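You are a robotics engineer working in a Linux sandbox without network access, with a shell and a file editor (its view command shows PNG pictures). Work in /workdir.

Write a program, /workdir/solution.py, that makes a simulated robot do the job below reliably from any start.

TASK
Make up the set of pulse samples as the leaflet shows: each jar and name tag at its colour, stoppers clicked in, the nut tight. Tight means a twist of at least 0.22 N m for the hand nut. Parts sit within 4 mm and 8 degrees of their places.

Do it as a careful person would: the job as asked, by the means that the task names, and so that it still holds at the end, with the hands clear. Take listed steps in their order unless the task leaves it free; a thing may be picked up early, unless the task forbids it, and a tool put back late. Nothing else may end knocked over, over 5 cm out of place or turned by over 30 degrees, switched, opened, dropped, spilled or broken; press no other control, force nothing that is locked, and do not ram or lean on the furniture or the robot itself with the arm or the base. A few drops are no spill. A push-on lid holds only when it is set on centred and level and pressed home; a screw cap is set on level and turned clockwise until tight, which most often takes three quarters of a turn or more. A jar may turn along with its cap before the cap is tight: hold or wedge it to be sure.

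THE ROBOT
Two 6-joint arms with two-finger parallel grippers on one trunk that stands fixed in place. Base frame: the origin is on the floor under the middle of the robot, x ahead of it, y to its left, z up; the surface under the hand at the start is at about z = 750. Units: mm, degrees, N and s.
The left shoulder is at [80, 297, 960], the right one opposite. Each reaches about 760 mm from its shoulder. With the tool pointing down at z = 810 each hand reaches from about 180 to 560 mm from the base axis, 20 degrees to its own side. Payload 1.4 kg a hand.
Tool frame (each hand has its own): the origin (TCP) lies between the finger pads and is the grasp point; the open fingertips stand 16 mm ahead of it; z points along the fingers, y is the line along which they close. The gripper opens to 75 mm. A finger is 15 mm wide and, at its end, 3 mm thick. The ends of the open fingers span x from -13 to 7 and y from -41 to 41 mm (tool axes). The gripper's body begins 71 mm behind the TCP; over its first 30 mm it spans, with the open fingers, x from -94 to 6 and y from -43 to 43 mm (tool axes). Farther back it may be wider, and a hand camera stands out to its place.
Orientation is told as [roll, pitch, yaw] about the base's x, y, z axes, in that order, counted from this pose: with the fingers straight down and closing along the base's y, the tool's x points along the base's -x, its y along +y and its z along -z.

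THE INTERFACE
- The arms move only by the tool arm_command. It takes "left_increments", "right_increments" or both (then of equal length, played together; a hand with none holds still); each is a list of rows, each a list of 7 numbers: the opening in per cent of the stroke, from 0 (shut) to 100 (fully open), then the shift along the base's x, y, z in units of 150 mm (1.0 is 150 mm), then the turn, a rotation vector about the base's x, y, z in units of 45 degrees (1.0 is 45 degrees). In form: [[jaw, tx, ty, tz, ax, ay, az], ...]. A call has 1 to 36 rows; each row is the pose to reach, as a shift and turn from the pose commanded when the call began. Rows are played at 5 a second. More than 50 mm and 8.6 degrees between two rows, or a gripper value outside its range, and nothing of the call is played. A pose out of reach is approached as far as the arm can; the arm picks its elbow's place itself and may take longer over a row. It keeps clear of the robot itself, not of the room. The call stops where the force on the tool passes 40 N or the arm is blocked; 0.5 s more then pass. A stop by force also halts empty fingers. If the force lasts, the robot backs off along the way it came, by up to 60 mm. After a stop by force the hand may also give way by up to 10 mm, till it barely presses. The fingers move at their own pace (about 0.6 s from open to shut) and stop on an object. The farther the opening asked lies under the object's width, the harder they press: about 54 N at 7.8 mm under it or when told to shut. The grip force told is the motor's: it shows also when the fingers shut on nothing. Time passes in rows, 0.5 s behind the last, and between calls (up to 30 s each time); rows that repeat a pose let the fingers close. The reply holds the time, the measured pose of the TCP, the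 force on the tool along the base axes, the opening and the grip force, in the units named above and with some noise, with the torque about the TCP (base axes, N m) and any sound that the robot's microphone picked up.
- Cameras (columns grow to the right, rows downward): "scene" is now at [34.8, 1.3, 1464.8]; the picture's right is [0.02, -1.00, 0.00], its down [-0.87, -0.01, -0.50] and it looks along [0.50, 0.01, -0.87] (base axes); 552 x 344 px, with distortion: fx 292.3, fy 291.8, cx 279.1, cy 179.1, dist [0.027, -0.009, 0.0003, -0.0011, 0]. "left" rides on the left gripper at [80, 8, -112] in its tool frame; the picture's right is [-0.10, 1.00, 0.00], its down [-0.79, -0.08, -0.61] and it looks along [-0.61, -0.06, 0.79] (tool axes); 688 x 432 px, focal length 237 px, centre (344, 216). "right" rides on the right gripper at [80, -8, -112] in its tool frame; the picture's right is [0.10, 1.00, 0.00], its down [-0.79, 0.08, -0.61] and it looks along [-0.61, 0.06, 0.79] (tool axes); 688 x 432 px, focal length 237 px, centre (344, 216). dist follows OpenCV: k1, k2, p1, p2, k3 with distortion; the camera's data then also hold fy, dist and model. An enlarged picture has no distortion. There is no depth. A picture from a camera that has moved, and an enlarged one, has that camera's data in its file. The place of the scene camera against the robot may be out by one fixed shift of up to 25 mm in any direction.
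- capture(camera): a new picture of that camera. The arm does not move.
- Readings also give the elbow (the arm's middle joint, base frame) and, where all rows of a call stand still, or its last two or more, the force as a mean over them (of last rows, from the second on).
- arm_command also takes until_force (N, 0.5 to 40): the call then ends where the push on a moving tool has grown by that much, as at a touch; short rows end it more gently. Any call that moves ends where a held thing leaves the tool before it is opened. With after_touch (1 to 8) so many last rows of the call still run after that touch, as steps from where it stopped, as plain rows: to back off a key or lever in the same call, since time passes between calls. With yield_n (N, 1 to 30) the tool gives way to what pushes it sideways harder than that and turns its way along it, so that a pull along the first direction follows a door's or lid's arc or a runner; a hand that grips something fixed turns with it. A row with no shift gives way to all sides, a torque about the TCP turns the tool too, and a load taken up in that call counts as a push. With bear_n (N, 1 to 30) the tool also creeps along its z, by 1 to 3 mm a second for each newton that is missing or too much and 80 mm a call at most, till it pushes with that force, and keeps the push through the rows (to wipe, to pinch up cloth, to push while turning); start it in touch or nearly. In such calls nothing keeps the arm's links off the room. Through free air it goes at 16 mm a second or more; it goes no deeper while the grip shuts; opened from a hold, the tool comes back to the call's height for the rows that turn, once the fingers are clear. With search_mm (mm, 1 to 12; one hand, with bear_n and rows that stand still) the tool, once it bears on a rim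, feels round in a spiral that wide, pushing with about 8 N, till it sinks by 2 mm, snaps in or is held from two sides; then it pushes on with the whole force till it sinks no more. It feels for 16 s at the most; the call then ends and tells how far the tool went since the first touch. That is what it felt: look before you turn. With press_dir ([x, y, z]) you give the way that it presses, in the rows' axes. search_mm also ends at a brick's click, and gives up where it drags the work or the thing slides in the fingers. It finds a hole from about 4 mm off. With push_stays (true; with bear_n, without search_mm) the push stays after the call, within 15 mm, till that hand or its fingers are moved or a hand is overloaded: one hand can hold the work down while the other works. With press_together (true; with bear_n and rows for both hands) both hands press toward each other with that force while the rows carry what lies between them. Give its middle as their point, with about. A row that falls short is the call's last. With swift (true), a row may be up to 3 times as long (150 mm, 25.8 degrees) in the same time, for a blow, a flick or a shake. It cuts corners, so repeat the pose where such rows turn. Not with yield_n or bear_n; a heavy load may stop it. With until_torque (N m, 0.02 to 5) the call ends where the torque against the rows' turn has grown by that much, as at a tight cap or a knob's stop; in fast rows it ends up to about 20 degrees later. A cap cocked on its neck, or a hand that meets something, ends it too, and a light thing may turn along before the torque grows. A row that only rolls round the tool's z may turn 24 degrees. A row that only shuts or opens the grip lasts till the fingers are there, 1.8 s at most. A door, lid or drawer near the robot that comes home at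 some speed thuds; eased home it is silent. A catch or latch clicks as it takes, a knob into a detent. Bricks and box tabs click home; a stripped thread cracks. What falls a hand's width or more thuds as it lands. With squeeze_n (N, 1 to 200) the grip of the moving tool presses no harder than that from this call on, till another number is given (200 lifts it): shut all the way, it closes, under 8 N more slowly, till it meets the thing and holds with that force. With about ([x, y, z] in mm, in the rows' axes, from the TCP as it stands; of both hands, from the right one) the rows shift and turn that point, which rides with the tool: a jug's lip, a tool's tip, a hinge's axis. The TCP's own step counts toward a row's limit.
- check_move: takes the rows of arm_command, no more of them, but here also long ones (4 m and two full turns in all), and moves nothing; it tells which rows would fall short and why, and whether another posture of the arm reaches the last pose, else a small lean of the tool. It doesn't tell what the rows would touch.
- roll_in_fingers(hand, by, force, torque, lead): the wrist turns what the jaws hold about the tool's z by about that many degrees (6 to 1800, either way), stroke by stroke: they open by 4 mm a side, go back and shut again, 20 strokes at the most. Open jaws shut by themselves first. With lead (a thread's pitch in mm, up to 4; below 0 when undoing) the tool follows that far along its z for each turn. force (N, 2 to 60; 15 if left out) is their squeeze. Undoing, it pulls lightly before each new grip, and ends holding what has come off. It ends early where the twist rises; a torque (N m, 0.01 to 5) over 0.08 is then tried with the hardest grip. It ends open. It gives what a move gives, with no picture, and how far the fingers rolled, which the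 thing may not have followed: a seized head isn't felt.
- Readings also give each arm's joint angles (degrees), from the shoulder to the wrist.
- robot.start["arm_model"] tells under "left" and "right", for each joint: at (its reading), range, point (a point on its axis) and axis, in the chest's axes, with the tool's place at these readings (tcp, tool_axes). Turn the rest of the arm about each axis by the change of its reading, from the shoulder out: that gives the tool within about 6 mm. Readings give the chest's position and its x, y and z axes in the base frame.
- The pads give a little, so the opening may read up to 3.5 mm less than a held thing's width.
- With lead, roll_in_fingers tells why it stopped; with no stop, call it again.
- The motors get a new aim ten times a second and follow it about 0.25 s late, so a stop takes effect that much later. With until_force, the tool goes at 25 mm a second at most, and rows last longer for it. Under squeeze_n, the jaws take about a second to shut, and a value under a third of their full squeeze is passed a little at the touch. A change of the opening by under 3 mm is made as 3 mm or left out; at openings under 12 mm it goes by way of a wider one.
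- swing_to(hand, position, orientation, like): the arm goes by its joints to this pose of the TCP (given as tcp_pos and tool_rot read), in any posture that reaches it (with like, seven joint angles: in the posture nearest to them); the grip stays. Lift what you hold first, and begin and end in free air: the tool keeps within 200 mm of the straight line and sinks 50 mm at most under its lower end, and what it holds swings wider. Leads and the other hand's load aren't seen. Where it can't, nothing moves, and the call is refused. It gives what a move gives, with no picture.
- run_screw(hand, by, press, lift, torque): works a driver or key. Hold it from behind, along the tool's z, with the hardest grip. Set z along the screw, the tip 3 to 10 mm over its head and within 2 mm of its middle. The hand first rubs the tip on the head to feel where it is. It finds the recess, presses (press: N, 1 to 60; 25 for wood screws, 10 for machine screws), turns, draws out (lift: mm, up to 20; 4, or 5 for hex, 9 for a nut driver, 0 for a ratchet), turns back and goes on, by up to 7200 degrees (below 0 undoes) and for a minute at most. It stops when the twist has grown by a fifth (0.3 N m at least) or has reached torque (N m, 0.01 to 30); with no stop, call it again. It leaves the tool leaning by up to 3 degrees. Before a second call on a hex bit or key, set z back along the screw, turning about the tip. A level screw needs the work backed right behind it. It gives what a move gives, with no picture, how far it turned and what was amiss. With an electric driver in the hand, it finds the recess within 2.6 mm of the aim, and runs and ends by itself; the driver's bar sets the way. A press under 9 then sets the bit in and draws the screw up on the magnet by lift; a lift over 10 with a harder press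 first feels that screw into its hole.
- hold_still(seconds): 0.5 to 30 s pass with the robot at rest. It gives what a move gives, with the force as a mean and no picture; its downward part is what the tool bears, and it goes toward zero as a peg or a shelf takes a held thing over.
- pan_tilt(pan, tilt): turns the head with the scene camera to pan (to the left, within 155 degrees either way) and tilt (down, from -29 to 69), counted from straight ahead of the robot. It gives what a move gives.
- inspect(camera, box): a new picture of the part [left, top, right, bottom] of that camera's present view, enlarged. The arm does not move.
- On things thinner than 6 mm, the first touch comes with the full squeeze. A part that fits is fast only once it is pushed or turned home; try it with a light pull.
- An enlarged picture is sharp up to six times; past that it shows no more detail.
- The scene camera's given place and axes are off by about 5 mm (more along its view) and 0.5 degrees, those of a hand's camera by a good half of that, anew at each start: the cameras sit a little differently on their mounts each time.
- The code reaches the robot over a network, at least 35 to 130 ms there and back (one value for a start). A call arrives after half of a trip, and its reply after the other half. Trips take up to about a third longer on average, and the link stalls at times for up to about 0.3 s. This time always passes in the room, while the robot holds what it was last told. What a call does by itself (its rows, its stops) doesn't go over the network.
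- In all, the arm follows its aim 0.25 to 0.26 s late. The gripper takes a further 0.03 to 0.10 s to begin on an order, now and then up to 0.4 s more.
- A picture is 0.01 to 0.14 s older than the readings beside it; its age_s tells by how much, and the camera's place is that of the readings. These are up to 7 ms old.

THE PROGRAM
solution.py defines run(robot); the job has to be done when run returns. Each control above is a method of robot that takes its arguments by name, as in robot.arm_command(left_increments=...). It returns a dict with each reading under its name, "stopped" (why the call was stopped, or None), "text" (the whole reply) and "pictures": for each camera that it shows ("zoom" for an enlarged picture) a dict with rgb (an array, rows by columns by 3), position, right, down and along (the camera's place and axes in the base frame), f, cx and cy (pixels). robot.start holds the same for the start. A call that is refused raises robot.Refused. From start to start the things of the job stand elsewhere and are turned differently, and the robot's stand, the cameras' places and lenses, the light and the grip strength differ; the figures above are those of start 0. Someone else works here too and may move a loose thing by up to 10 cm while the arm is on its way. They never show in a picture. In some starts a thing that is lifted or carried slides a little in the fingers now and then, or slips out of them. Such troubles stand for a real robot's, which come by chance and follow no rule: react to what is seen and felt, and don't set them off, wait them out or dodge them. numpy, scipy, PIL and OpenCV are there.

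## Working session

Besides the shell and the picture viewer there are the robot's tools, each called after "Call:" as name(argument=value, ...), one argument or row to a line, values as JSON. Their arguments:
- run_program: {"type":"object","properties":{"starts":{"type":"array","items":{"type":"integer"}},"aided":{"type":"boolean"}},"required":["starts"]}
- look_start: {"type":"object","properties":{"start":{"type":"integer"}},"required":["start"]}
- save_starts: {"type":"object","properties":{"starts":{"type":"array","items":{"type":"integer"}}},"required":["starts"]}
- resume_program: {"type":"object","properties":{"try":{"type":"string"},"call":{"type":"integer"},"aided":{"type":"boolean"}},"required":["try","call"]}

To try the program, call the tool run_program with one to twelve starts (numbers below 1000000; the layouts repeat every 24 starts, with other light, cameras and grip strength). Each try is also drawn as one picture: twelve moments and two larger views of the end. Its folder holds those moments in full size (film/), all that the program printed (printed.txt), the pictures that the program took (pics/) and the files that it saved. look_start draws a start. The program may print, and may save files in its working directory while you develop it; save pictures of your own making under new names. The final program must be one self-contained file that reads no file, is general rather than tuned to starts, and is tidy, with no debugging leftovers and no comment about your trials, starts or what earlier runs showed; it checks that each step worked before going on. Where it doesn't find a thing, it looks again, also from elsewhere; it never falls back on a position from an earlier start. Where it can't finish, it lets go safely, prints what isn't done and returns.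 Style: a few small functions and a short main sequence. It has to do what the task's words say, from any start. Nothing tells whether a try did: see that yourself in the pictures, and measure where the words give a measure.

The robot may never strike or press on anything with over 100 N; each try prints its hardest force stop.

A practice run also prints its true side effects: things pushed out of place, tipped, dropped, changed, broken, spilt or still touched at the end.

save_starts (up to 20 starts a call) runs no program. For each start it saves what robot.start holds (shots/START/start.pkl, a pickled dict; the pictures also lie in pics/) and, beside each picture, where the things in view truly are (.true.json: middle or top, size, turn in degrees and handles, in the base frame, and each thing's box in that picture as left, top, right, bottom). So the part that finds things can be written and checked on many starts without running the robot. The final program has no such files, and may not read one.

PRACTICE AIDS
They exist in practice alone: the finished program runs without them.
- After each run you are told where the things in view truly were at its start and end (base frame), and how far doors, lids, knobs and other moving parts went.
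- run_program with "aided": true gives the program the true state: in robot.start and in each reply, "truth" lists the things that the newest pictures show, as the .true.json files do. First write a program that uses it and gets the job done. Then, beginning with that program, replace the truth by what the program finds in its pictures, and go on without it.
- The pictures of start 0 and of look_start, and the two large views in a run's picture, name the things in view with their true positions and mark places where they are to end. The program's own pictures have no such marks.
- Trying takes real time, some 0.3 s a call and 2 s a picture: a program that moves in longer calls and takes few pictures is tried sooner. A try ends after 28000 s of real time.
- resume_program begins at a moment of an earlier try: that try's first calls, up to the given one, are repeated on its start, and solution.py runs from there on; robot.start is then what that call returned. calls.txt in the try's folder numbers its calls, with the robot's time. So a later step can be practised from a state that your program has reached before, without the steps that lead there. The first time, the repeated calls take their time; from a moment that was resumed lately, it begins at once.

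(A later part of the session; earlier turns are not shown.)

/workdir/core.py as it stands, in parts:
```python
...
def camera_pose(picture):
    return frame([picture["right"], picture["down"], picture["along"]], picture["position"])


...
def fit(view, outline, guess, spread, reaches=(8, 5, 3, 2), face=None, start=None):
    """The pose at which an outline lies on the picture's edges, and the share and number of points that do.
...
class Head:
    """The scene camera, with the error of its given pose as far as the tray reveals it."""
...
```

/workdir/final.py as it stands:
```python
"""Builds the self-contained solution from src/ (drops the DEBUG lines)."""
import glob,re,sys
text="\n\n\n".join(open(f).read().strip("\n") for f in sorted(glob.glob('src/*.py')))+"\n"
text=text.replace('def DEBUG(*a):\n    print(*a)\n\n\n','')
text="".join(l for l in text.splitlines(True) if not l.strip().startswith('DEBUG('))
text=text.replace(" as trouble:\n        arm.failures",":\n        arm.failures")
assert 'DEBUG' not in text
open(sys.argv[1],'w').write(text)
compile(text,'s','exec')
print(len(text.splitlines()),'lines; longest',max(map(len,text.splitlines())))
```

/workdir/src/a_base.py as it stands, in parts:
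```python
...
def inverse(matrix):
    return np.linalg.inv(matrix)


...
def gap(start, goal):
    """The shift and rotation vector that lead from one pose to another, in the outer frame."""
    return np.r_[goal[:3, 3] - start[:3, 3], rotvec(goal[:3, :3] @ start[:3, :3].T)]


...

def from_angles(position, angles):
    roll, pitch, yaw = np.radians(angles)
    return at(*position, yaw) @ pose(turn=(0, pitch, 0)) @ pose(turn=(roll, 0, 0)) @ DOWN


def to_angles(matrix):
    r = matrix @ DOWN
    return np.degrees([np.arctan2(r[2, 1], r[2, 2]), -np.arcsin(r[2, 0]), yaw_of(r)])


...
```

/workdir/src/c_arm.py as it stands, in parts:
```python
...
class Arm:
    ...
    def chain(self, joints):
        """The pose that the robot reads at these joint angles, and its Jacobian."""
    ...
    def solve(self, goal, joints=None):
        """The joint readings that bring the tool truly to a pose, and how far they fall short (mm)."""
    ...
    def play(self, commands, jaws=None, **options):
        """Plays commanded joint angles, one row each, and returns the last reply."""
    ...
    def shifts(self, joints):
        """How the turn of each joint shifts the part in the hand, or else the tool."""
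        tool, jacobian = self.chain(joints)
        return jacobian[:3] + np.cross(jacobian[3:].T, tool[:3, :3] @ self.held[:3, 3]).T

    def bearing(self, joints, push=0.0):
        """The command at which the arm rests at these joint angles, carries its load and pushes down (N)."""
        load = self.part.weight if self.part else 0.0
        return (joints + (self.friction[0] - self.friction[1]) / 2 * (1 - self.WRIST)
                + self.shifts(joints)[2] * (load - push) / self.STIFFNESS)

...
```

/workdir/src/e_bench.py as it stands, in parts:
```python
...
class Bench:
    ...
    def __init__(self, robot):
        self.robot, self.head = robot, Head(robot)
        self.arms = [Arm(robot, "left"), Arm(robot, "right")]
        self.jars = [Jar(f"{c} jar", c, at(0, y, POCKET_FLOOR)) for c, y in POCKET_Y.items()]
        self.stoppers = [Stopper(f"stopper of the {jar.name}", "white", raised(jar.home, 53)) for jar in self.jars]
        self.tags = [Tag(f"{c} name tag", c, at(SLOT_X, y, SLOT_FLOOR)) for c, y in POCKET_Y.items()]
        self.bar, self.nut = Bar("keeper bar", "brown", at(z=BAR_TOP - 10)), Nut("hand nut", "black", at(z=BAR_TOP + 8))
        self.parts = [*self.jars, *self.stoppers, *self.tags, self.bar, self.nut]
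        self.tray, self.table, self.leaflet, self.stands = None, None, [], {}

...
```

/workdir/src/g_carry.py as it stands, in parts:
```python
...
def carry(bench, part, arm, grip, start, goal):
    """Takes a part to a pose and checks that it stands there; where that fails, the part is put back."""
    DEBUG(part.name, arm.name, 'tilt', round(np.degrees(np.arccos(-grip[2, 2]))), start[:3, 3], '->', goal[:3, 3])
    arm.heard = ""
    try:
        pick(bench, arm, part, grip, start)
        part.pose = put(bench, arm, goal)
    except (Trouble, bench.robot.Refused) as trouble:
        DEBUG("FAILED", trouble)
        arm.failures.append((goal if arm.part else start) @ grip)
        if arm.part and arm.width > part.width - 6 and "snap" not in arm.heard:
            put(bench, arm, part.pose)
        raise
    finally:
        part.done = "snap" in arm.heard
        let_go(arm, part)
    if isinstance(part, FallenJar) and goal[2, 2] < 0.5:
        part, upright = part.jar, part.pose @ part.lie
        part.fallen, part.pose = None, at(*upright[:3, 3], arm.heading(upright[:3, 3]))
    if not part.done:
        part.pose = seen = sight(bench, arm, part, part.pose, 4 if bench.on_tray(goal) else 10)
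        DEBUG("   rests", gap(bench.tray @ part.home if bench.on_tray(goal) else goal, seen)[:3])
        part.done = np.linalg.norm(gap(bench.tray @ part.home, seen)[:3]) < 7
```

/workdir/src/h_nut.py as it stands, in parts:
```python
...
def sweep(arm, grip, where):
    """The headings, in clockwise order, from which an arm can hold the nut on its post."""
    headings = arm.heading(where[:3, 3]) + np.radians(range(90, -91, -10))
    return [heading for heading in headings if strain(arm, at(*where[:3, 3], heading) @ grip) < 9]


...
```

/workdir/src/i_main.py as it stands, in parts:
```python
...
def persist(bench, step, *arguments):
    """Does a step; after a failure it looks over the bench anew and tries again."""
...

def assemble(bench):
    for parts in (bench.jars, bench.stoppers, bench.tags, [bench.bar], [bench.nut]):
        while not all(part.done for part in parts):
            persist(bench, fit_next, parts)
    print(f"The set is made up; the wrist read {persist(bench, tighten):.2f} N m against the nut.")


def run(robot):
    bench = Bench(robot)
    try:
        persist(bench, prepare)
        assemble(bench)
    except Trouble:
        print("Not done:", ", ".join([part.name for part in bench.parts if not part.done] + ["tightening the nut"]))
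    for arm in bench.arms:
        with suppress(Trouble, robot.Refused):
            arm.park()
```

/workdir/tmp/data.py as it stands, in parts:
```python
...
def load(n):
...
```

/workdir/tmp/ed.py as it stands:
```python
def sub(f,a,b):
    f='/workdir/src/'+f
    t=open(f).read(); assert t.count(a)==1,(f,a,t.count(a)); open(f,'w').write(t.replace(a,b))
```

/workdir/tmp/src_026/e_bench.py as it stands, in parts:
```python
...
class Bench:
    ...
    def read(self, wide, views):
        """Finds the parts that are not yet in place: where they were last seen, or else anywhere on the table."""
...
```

```bash
cd /workdir/tmp; python3 - <<'E'
from ed import sub
sub('e_bench.py',"        self.robot, self.head = robot, Head(robot)\n","        self.robot, self.head = robot, Head(robot)\n        self.setbacks = (Trouble, robot.Refused, ValueError, IndexError, cv2.error)  # the last three: nothing to fit\n")
sub('g_carry.py',"except (Trouble, bench.robot.Refused) as trouble:","except bench.setbacks as trouble:")
sub('i_main.py',"except (Trouble, bench.robot.Refused) as trouble:","except bench.setbacks as trouble:")
sub('i_main.py',"with suppress(Trouble, robot.Refused):","with suppress(*bench.setbacks):")
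E
cd ..; ./build.sh; python3 final.py tmp/final.py; python3 - <<'E'
import ast,re,collections
t=open('/workdir/tmp/final.py').read(); tree=ast.parse(t)
loads=collections.Counter(); stores=set()
for n in ast.walk(tree):
    if isinstance(n,ast.Name): (loads.update([n.id]) if isinstance(n.ctx,ast.Load) else stores.add(n.id))
    elif isinstance(n,ast.Attribute): (loads.update([n.attr]) if isinstance(n.ctx,ast.Load) else stores.add(n.attr))
    elif isinstance(n,(ast.FunctionDef,ast.ClassDef)): stores.add(n.name)
print('never read:',sorted(s for s in stores if not loads[s]))
for f in ast.walk(tree):
    if isinstance(f,ast.FunctionDef):
        ld={n.id for n in ast.walk(f) if isinstance(n,ast.Name) and isinstance(n.ctx,ast.Load)}
        st={n.id for n in ast.walk(f) if isinstance(n,ast.Name) and isinstance(n.ctx,ast.Store)}|{a.arg for a in f.args.args}
        u=st-ld-{'_','self'}
        if u: print(f.name,u)
        if f.end_lineno-f.lineno>24: print('long',f.name,f.end_lineno-f.lineno)
print([ (i+1,len(l)) for i,l in enumerate(t.splitlines()) if len(l)>120])
print([k for k in ('black','red','green','yellow','white','orange','wood','flank','mat','slot','brown','finger') if t.count(f'"{k}"')==0])
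E
sed -n '1,43p;118,340p' src/b_vision.py
```

```text
1591 lines; longest 123
never read: ['_', 'from_angles', 'run']
long fit 26
long calibrate 25
outline {'held'}
grips {'side'}
stand {'where'}
outline {'held'}
outline {'close'}
grips {'side'}
outline {'held'}
outline {'held'}
[(843, 122), (866, 121), (898, 121), (1379, 121), (1513, 121), (1536, 123)]
[]
# ---------------------------------------------------------------- pictures

def shade(name):
    return np.log(np.array(RGB[name]) + 12.0)


def tint(colours):
    return colours @ (np.eye(3) - 1 / 3).astype(colours.dtype)


def log_colour(picture):
    return cv2.GaussianBlur(np.log(picture["rgb"].astype(np.float32) + 12), (0, 0), 0.7)


def balance_of(picture):
    """What has to be added to a picture's log colour to give the mat its proper colour."""
    offsets = shade("mat") - log_colour(picture)[::4, ::4].reshape(-1, 3)
    greenish = offsets[np.abs(offsets @ [1, -1, 0] - 0.06) < 0.13]
    return np.median(greenish, 0) if len(greenish) > 100 else np.zeros(3)


def camera_pose(picture):
    return frame([picture["right"], picture["down"], picture["along"]], picture["position"])


def project(lens, points):
    """Pixels of points given in the camera's frame."""
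    x, y = np.moveaxis(points[..., :2] / np.maximum(points[..., 2:], 1.0), -1, 0)
    if "dist" in lens:
        k1, k2, p1, p2, k3 = lens["dist"]
        r = np.minimum(x * x + y * y, 2.5)
        g = 1 + k1 * r + k2 * r ** 2 + k3 * r ** 3
        x, y = x * g + 2 * p1 * x * y + p2 * (r + 2 * x * x), y * g + p1 * (r + 2 * y * y) + 2 * p2 * x * y
    return np.stack([x * lens["f"] + lens["cx"], y * lens.get("fy", lens["f"]) + lens["cy"]], -1) - 0.5


def enlarge(robot, camera, middle, zoom):
    """An enlarged picture around a point given in the camera's frame."""
    lens = robot.start["pictures"][camera]
    size = np.array(lens["rgb"].shape[1::-1])
    half = size / zoom / 2
    centre = np.clip(project(lens, middle), half, size - half)
    box = [int(round(v)) for v in np.r_[centre - half, centre + half]]

def arc(centre, radius, count, first=0.0, last=360.0, outward=1):
    """Edge points, each with its tangent and the way out of the face that it bounds."""
    angle = np.radians(first + (last - first) * (np.arange(count) + 0.5) / count)
    ray = np.c_[np.cos(angle), np.sin(angle), 0 * angle]
    return np.stack([np.array(centre) + radius * ray, np.cross([0, 0, 1], ray), outward * ray], 1)


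def line(first, last, outward, count):
    first, along = np.array(first, float), np.subtract(last, first)
    return np.array([(first + along * (k + 0.5) / count, along / np.linalg.norm(along), outward)
                     for k in range(count)])


def between(edges, inside, outside):
    """Edges with the change of colour that is to be met across them."""
    change = np.broadcast_to(shade(outside) - shade(inside), (len(edges), 1, 3))
    return np.concatenate([edges, change], 1)


def flanks(radius, low, high, eye):
    """The two upright edges of a cylinder as an eye sees it."""
    toward, spread = np.arctan2(eye[1], eye[0]), np.arccos(min(radius / np.hypot(*eye[:2]), 1))
    rays = [np.array([np.cos(angle), np.sin(angle), 0]) for angle in (toward - spread, toward + spread)]
    return np.concatenate([line(radius * ray + [0, 0, low], radius * ray + [0, 0, high], ray, int(high - low) // 2 + 1)
                           for ray in rays])


def turned_outline(profile, eye, creases):
    """The silhouette, or all edges in sight, of a turned body with this profile of (radius, height) pairs."""
    corners = np.array([(0, 0), *profile, (0, profile[-1][1])], float)
    steps = np.diff(corners, axis=0)
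    normals = steps[:, ::-1] * [1, -1] / np.linalg.norm(steps, axis=1)[:, None]
    parts = [flanks(r, low + 0.5, high - 0.5, eye) for (r, low), (s, high) in zip(profile, profile[1:]) if r == s]
    for (radius, height), (outward, upward) in zip(profile, normals[:-1] + normals[1:]):
        parts.append(arc((0, 0, height), radius, int(3 * radius), outward=outward))
        parts[-1][:, 2, 2] = upward
    edges = np.concatenate(parts)
    beside = edges[:, 0] + 0.25 * edges[:, 2]
    rays = (beside - eye) / np.linalg.norm(beside - eye, axis=1)[:, None]
    spots = beside + np.arange(-35, 0.1 if creases else 35, 0.5)[:, None, None] * rays
    inside = np.hypot(spots[..., 0], spots[..., 1]) < np.interp(spots[..., 2], *corners[1:-1].T[::-1], 0, 0)
    return edges[~inside.any(0)]


def block_outline(low, high, eye, corner, creases):
    """The silhouette, or all edges in sight, of a block between two corners; the edges' ends are left out."""
    bounds, parts = np.array([low, high], float), []
    facing = [eye < bounds[0], eye > bounds[1]]
    for axis, (a, b) in enumerate(((1, 2), (0, 2), (0, 1))):
        length = high[axis] - low[axis] - 2 * corner
        for i, j in np.ndindex(2, 2):
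            if 0 < int(facing[i][a]) + int(facing[j][b]) < 2 + creases and length > 0:
                ends, outward = bounds + [[corner], [-corner]], np.zeros(3)
                ends[:, a], ends[:, b], outward[[a, b]] = bounds[i, a], bounds[j, b], (2 * i - 1, 2 * j - 1)
                parts.append(line(*ends, outward, int(2.5 * length ** 0.6)))
    return np.concatenate(parts)


def tray_outline():
    parts = [between(line((34.4, -212, 0), (34.4, 212, 0), (1, 0, 0), 50), "wood", "mat"),
             between(line((-60.9, -212, -0.9), (-60.9, 212, -0.9), (-1, 0, 0), 60), "wood", "flank")]
    for colour, y in POCKET_Y.items():
        parts += [between(arc((0, y, 0), 30.85, 48), colour, "wood"),
                  between(arc((0, y, 0.1), 25.15, 24), "wood", colour)]
        for s in (1, -1):
            x, end = SLOT_X + 3.2 * s, y + 22.85 * s
            parts += [between(line((x, y - 20, -0.7), (x, y + 20, -0.7), (s, 0, 0), 10), "slot", "wood"),
                      between(line((-48, end, -0.7), (-44, end, -0.7), (0, s, 0), 3), "slot", "wood")]
    parts += [between(line((-52, 221.8 * s, -0.5), (26, 221.8 * s, -0.5), (0, s, 0), 16), "wood", "mat")
              for s in (1, -1)]
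    return np.concatenate(parts)


def finger_outline():
    """The outline of the fully opened fingers, in the tool's frame."""
    parts = []
    for s in (1, -1):
        parts += [line((5.5, 40.9 * s, 14), (5.5, 45.1 * s, -9.5), (0, s, 0), 14),
                  line((5.5, 46.1 * s, -13.1), (5.3, 57.2 * s, -39.3), (0, s, 0), 14),
                  line((5.5, 39.3 * s, 15.9), (5.5, 40.2 * s, 15.9), (0, 0, 1), 4),
                  line((-8.7, 38.1 * s, 14.6), (-37, 39.6 * s, -13.4), (0, -s, 0), 14)]
    return between(np.concatenate(parts), "finger", "mat")


TRAY = tray_outline()


def drawn(view, outline, where):
    """Pixels, outward normals in the picture and visibility of an outline at a pose."""
    points = apply(where, outline[:, 0])
    pixels = view.pixels(points)
    along, out = (view.pixels(points + 0.1 * outline[:, k] @ where[:3, :3].T) - pixels for k in (1, 2))
    normals = np.c_[along[:, 1], -along[:, 0]]
    normals *= np.sign((normals * out).sum(1, keepdims=True)) / (np.linalg.norm(normals, axis=1)[:, None] + 1e-12)
    return pixels, normals, view.shows(points)


def likeness(change, wanted):
    """How much of the wanted change of colour a change holds, less what it holds besides."""
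    size = np.linalg.norm(wanted, axis=-1)
    along = (change * wanted).sum(-1) / size
    return (along - np.sqrt(np.maximum((change ** 2).sum(-1) - along ** 2, 0))) / size


def contrast(change):
    return np.sqrt((change ** 2).sum(-1) + 5 * (tint(change) ** 2).sum(-1))


def stepping_out(change, inner, outer):
    """How well a change of colour fits the edge of a face, given how far either side has the face's colour."""
    return np.tanh(contrast(change) / 0.45) * inner * (1 - 0.5 * outer)


def find_edges(view, pixels, normals, wanted, reach, face=None):
    """Where the edge lies along each normal, and whether it is a clear one.

    An edge is a step out of a face, given a map of its colour; else the wanted change of colour; else any step.
    """
    steps = np.arange(-2 * int(reach + 3), 2 * int(reach + 3) + 1) / 2
    spots = pixels[:, None] + steps[:, None] * normals[:, None]
    profile = view.sample(spots)
    change = profile[:, 6:] - profile[:, :-6]
    if face is not None:
        member = view.sample(spots, face)
        score = stepping_out(change, member[:, :-6], member[:, 6:])
    elif wanted.size:
        score = np.minimum(likeness(change, wanted), 1.2)
    else:
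        score = contrast(change)
        score = np.tanh(score / 0.16 - 0.3) * (score == cv2.dilate(score, np.ones((1, 7))))
    best = np.argmax(score * (1 - 0.3 * (steps[3:-3] / reach) ** 2), 1)
    rows = np.arange(len(best))
    slope = (np.diff(np.exp(profile), axis=1) * change[rows, best][:, None]).sum(2)
    middles = steps[:-1] + 0.25
    weight = np.maximum(slope, 0) ** 2 * (np.abs(middles - steps[best + 3][:, None]) < 2.1)
    return (weight * middles).sum(1) / (weight.sum(1) + 1e-9), score[rows, best] > 0.2


def fit(view, outline, guess, spread, reaches=(8, 5, 3, 2), face=None, start=None):
    """The pose at which an outline lies on the picture's edges, and the share and number of points that do.

    spread tells how far each of the guess's six freedoms may be off (mm, degrees), in the thing's own axes.
    """
    stiffness = (0.5 / (np.array(spread, float) * [1, 1, 1, DEG, DEG, DEG])) ** 2
    where, good, seen = guess if start is None else start, np.zeros(0), np.zeros(0)
    for reach in reaches:
        pixels, normals, seen = drawn(view, outline, where)
        if seen.sum() < 10:
            return guess, 0.0, 0
        offset, clear = find_edges(view, pixels[seen], normals[seen], outline[seen, 3:], reach, face)
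        targets = (pixels[seen] + offset[:, None] * normals[seen])[clear]
        normals, points = normals[seen][clear], outline[seen, 0][clear]
        for _ in range(4):
            now = view.pixels(apply(where, points))
            error = ((targets - now) * normals).sum(1)
            pull = np.transpose([((view.pixels(apply(where, points + 0.1 * axis)) - now) * normals).sum(1) * 10
                                 for axis in np.eye(3)])
            rows = np.c_[pull, np.cross(points, pull)]
            weight = 1 / (1 + (error / (0.25 * reach)) ** 2) ** 2
            drift = inverse(guess) @ where
            step = np.linalg.solve(rows.T @ (rows * weight[:, None]) + np.diag(stiffness),
                                   rows.T @ (error * weight) - stiffness * np.r_[drift[:3, 3], rotvec(drift)])
            where = where @ pose(step[:3], step[3:])
        good = np.abs(error) < 0.45 * reach
    return where, good.sum() / max(seen.sum(), 36), int(good.sum())


def scores(view, outline, poses, face=None):
    """How well an outline lies on the picture's edges at each of these poses."""
    middle = poses[len(poses) // 2]
    _, normals, seen = drawn(view, outline, middle)
    if seen.sum() < 10:
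        return np.zeros(len(poses))
    keep = np.flatnonzero(seen)[::seen.sum() // (240 if outline.shape[1] > 3 else 80) + 1]
    pixels = view.pixels(outline[keep, 0] @ poses[:, :3, :3].transpose(0, 2, 1) + poses[:, None, :3, 3])
    offset = normals[keep] * max(1.7, 1.3 * view.scale(middle[:3, 3]))
    inner, outer = pixels - offset, pixels + offset
    change = view.sample(outer) - view.sample(inner)
    if face is not None:
        return stepping_out(change, view.sample(inner, face), view.sample(outer, face)).mean(1)
    if outline.shape[1] > 3:
        return np.clip(likeness(change, outline[keep, 3]), 0, 0.6).mean(1)
    along = offset[:, ::-1] * [1, -1]
    grain = contrast(view.sample(pixels + along) - view.sample(pixels - along))
    return np.tanh((contrast(change) - grain) / 0.25).mean(1)


def best_of(view, outline, poses, face=None):
    """The one of these poses at which an outline lies best on the picture's edges, and its score."""
    score = scores(view, outline, poses, face)
    return poses[score.argmax()], score.max()


def around(guess, xs=(0,), ys=(0,), zs=(0,), turns=((0, 0, 0),)):
    """Poses on a grid round a guess, in its own axes."""
    shifts = np.stack(np.meshgrid(xs, ys, zs, indexing="ij"), -1).reshape(-1, 3)
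    poses = np.repeat([pose(turn=turn) for turn in turns], len(shifts), 0)
    poses[:, :3, 3] = np.tile(shifts, (len(turns), 1))
    return guess @ poses


def span(half, step):
    return np.arange(-(half // step), half // step + 1) * step


def swivel(view, outline, guess, reach):
    """The guess, turned about the camera by up to reach degrees to where the outline matches best."""
    grid, found = span(reach, 160 / view.lens["f"]) * DEG, []
    for roll in span(reach, 1.5) * DEG:
        turns = np.array([pose(turn=(a, b, roll)) for a in grid for b in grid])
        found.append(best_of(view, outline, view.camera @ turns @ view.inward @ guess))
    return max(found, key=lambda entry: entry[1])[0]


def shuffle(view, outline, guess):
    """The guess, moved over the table to where the outline matches best."""
    turns = [(0, 0, turn * DEG) for turn in span(3, 1)]
    return best_of(view, outline, around(guess, span(20, 2), span(20, 2), turns=turns))[0]
```

```bash
cd /workdir; awk 'length($0)>120 {print NR": "$0}' tmp/final.py; grep -n "#" tmp/final.py | grep -v -- "-----" | cut -c1-150; sed -n '/^def run_down/,/^def tighten/p;/^def carry/,/^# ---/p' tmp/final.py
```

```text
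843:         step = np.linalg.solve(np.r_[(shifts + np.outer(slope, shifts[2]))[:2], self.chain(self.joints)[1][5:, 3:]], miss)
866:         return self.play([self.bearing(self.joints, force * share) for share in (0.25, 0.5, 0.75, 1, 1, 1, 1, 0.5, 0.1)])
898:         self.joints = self.joints + np.linalg.solve(jacobian, gap(read, camera_pose(picture) @ inverse(self.read_mount)))
1379:     """Lines the held part up with the mouth of its place and lowers it in, rocking it on the rim; True if it went in."""
1513:     arm, headings = max(((arm, sweep(arm, grip, bench.nut.pose)) for arm in bench.arms), key=lambda entry: len(entry[1]))
1536:     """The parts still to be fitted, round ones the nearest first; the stoppers, all alike, are dealt out in that order."""
20:PAD = 10.0  # the spot of the pads that is laid on a part lies this far ahead of the TCP
21:RELAY_COST = 10.0  # what setting a part down on its way costs in a plan
22:TIGHT, PITCH = 0.22, 1.25  # N m; mm a turn
467:    roughly = (0,)  # turns (degrees) to try when looking for it
552:    lie = pose((0, -37.4, 0), (-90 * DEG, 0, 0))  # the jar's pose in this frame
651:    # How far off each may be: base shift and turn, joint zeros, tool shift and turn, and the joints' play.
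655:    SAG = np.radians([0, 0.37, 0, 0.72, 0, 0])  # how far each link droops when it is held out level
656:    STIFFNESS = np.array([80, 80, 80, 10, 10, 10]) * 1e3  # N mm / rad
674:        self.part, self.held = None, np.eye(4)  # the part in the hand, and its pose in the tool's frame
675:        self.heard, self.failures = "", []  # the sounds of this carry; the tool's poses at which a step has failed
925:    # The tool's place before the tray's middle (x, y to the arm's side, z), its heading, tilt and lean.
1065:        self.setbacks = (Trouble, robot.Refused, ValueError, IndexError, cv2.error)  # the last three: nothing to fit
1320:        with suppress(Trouble):  # from this near the part may be hidden
def carry(bench, part, arm, grip, start, goal):
    """Takes a part to a pose and checks that it stands there; where that fails, the part is put back."""
    arm.heard = ""
    try:
        pick(bench, arm, part, grip, start)
        part.pose = put(bench, arm, goal)
    except bench.setbacks:
        arm.failures.append((goal if arm.part else start) @ grip)
        if arm.part and arm.width > part.width - 6 and "snap" not in arm.heard:
            put(bench, arm, part.pose)
        raise
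    finally:
        part.done = "snap" in arm.heard
        let_go(arm, part)
    if isinstance(part, FallenJar) and goal[2, 2] < 0.5:
        part, upright = part.jar, part.pose @ part.lie
        part.fallen, part.pose = None, at(*upright[:3, 3], arm.heading(upright[:3, 3]))
    if not part.done:
        part.pose = seen = sight(bench, arm, part, part.pose, 4 if bench.on_tray(goal) else 10)
        part.done = np.linalg.norm(gap(bench.tray @ part.home, seen)[:3]) < 7


# ---------------------------------------------------------------- tightening
def run_down(bench, arm, grip, first, last):
    """Turns the nut stroke by stroke; returns the twist at which it is tight on the bar."""
    nut, resisted, twist = bench.nut, False, None
    where = take_hold(bench, arm, nut, grip, at(*nut.pose[:3, 3], first))
    for _ in range(int(3600 * DEG / (first - last)) + 4):
        if resisted:
            twist, resisted = wring(arm, grip, where, first), False
        else:
            resisted = wind(arm, grip, raised(where, -1), last, 8, free=False, until_torque=1.5 * TIGHT)["stopped"]
        where = raised(where, PITCH * (yaw_of(arm.tool() @ inverse(grip)) - first) / (360 * DEG))
        arm.open_to(nut.width + 2 * nut.play)
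        wind(arm, grip, raised(where, 1), first, 8)
        view = close_up(bench, arm, apply(where, (0, 0, nut.height / 2)), nut.zoom, nut)
        seen, share = nut.locate(view, where, (0.5, 0.5, 3, 1, 1, 0.01), around(where, zs=span(4, 1)))
        if share > 0.5:
            where = raised(where, 0.6 * gap(where, seen)[2])
        nut.home = at(z=where[2, 3] - TRAY_TOP)
        if twist and where[2, 3] > TRAY_TOP + BAR_TOP + 3:
            raise Trouble("the nut jams over the bar")
        if twist:
            return twist
        shut(arm, nut)
    raise Trouble("the nut does not get tight")


def tighten(bench):
```

```bash
cd /workdir; python3 - <<'E'
import pickle,glob,re,numpy as np
for d in sorted(glob.glob('runs/03[034]_start*'))+sorted(glob.glob('runs/028_start*')):
    try: L,F=pickle.load(open(d+'/log.pkl','rb'))
    except Exception: continue
    free=[];back=[]
    for i,(k,f,kw,rep) in enumerate(L):
        if 'until_torque' in kw:
            s='left' if 'left_increments' in kw else 'right'
            if not rep['stopped']: free.append(rep[s+'_wrist_torque'][2])
            for k2,f2,kw2,rep2 in L[i+1:i+4]:
                if f2=='arm_command' and len(kw2[s+'_increments'])>10: back.append(rep2[s+'_wrist_torque'][2]); break
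    w=re.findall(r'wring (\d+) ([-\d.]+)',open(d+'/log.txt').read())
    if free: print(d[5:],s,'free %.2f..%.2f'%(min(free),max(free)),'back %.2f'%np.median(back),' '.join(b for a,b in w),'margin %.2f'%(float(w[-1][1])-np.median(free)))
E
```

```text
030_start118 left free 0.08..0.15 back -0.06 0.52 margin 0.42
030_start123 left free 0.04..0.12 back -0.07 0.48 0.54 margin 0.46
033_start145 left free 0.03..0.12 back -0.04 0.56 margin 0.48
033_start149 right free 0.08..0.13 back -0.06 0.43 0.44 0.56 margin 0.45
033_start153 right free 0.06..0.15 back -0.07 0.42 0.5 0.53 margin 0.44
033_start156 right free 0.06..0.15 back -0.07 0.49 0.5 0.49 0.44 0.29 0.32 0.49 0.61 margin 0.51
033_start159 left free 0.05..0.13 back -0.08 0.49 0.46 0.29 0.42 0.52 margin 0.44
033_start162 right free 0.06..0.13 back -0.04 0.48 0.52 margin 0.43
034_start168 left free 0.07..0.20 back -0.06 0.46 0.5 0.53 margin 0.43
034_start170 left free 0.02..0.10 back -0.07 0.4 0.39 0.48 0.48 0.59 margin 0.50
034_start172 left free 0.08..0.22 back -0.08 0.62 margin 0.52
034_start175 right free 0.06..0.16 back -0.06 0.43 0.46 0.56 margin 0.45
034_start176 left free 0.07..0.22 back -0.08 0.44 0.54 margin 0.43
034_start178 left free 0.07..0.12 back -0.07 0.5 0.49 0.52 margin 0.42
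034_start179 left free 0.05..0.18 back -0.07 0.43 0.47 0.51 margin 0.42
034_start181 right free 0.05..0.13 back -0.05 0.5 0.54 margin 0.46Traceback (most recent call last):
  File "<stdin>", line 13, in <module>
IndexError: list index out of range
```

```bash
cd /workdir; python3 - <<'E'
import pickle,glob,collections,re
c=collections.Counter()
for d in glob.glob('runs/03[34]_start*'):
    L,F=pickle.load(open(d+'/log.pkl','rb'))
    n=0
    for k,f,kw,rep in L:
        h=rep.get('heard')
        if h: c[re.sub(r'[\d.]+','#',str(h))[:90]]+=1; n+='snap' in str(h)
    print(d[-3:],n,end='; ')
print(); print(c.most_common(12))
E
cd tmp; python3 - <<'E'
from ed import sub
t=open('/workdir/src/a_base.py').read()
i=t.index('def from_angles'); j=t.index('def to_angles')
open('/workdir/tmp/data.py','a').write('\n'+t[i:j])
open('/workdir/src/a_base.py','w').write(t[:i]+t[j:])
sub('c_arm.py',"""        step = np.linalg.solve(np.r_[(shifts + np.outer(slope, shifts[2]))[:2], self.chain(self.joints)[1][5:, 3:]], miss)
""","""        effect = np.r_[(shifts + np.outer(slope, shifts[2]))[:2], self.chain(self.joints)[1][5:, 3:]]
        step = np.linalg.solve(effect, miss)
""")
sub('c_arm.py',"        return self.play([self.bearing(self.joints, force * share) for share in (0.25, 0.5, 0.75, 1, 1, 1, 1, 0.5, 0.1)])","        self.play([self.bearing(self.joints, force * share) for share in (0.25, 0.5, 0.75, 1, 1, 1, 1, 0.5, 0.1)])")
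sub('c_arm.py',"""        self.joints = self.joints + np.linalg.solve(jacobian, gap(read, camera_pose(picture) @ inverse(self.read_mount)))
""","""        shown = camera_pose(picture) @ inverse(self.read_mount)
        self.joints = self.joints + np.linalg.solve(jacobian, gap(read, shown))
""")
sub('g_carry.py',"Lines the held part up with the mouth of its place and lowers it in, rocking it on the rim; True if it went in.","Lines the held part up with the mouth of its place and lowers it, rocking it on the rim; True if it went in.")
sub('h_nut.py',"""    arm, headings = max(((arm, sweep(arm, grip, bench.nut.pose)) for arm in bench.arms), key=lambda entry: len(entry[1]))
""","""    sweeps = [(arm, sweep(arm, grip, bench.nut.pose)) for arm in bench.arms]
    arm, headings = max(sweeps, key=lambda entry: len(entry[1]))
""")
sub('i_main.py',"The parts still to be fitted, round ones the nearest first; the stoppers, all alike, are dealt out in that order.","The parts still to be fitted, the nearest round ones first; the stoppers, all alike, are dealt out likewise.")
sub('e_bench.py',"        self.setbacks = (Trouble, robot.Refused, ValueError, IndexError, cv2.error)  # the last three: nothing to fit\n","        # What is worth another try: a failed step, a refused call, or a picture with nothing in it to fit.\n        self.setbacks = (Trouble, robot.Refused, ValueError, IndexError, cv2.error)\n")
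sub('g_carry.py',"# from this near the part may be hidden","# at this range the part may be hidden")
sub('i_main.py','''def assemble(bench):
    for parts''','''def assemble(bench):
    """The leaflet's steps, in their order."""
    for parts''')
sub('i_main.py','''    print(f"The set is made up; the wrist read {persist(bench, tighten):.2f} N m against the nut.")
''','''    twist = persist(bench, tighten)
    print(f"The set is made up; the wrist read {twist:.2f} N m against the nut.")
''')
t=open('/workdir/final.py').read()
t=t.replace('''assert 'DEBUG' not in text''','''text=re.sub(r"\\n+(# -{20})",r"\\n\\n\\n\\1",text)
assert 'DEBUG' not in text''')
open('/workdir/final.py','w').write(t)
E
cd ..; ./build.sh; python3 final.py solution.py; grep -n "from_angles" dev.py solution.py; python3 -c "
import re
t=open('/workdir/solution.py').read()
print(len(re.findall(r'\n{4,}',t)), [l for l in t.splitlines() if l!=l.rstrip()], 'open(' in t)
print([m for m in re.findall(r'[^\n]\n{1,2}(?:def|class) \w+',t)])"; cp solution.py tmp/final_035.py
```

```text
175 6; 145 6; 153 6; 170 6; 156 6; 172 6; 168 6; 159 6; 179 6; 162 6; 178 6; 181 6; 149 6; 176 6; 
[('snap', 84)]
1592 lines; longest 120
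0 [] False
['y\n\ndef pose', 's\n\ndef shade', 't\n\ndef arc', 's\n\nclass Part', 'm\n\nclass Arm', 'a\n\ndef table_grid', 'h\n\nclass Bench', 'g\n\ndef gripper_points', 'g\n\ndef travel', 'g\n\ndef sweep', 'b\n\ndef prepare']
```

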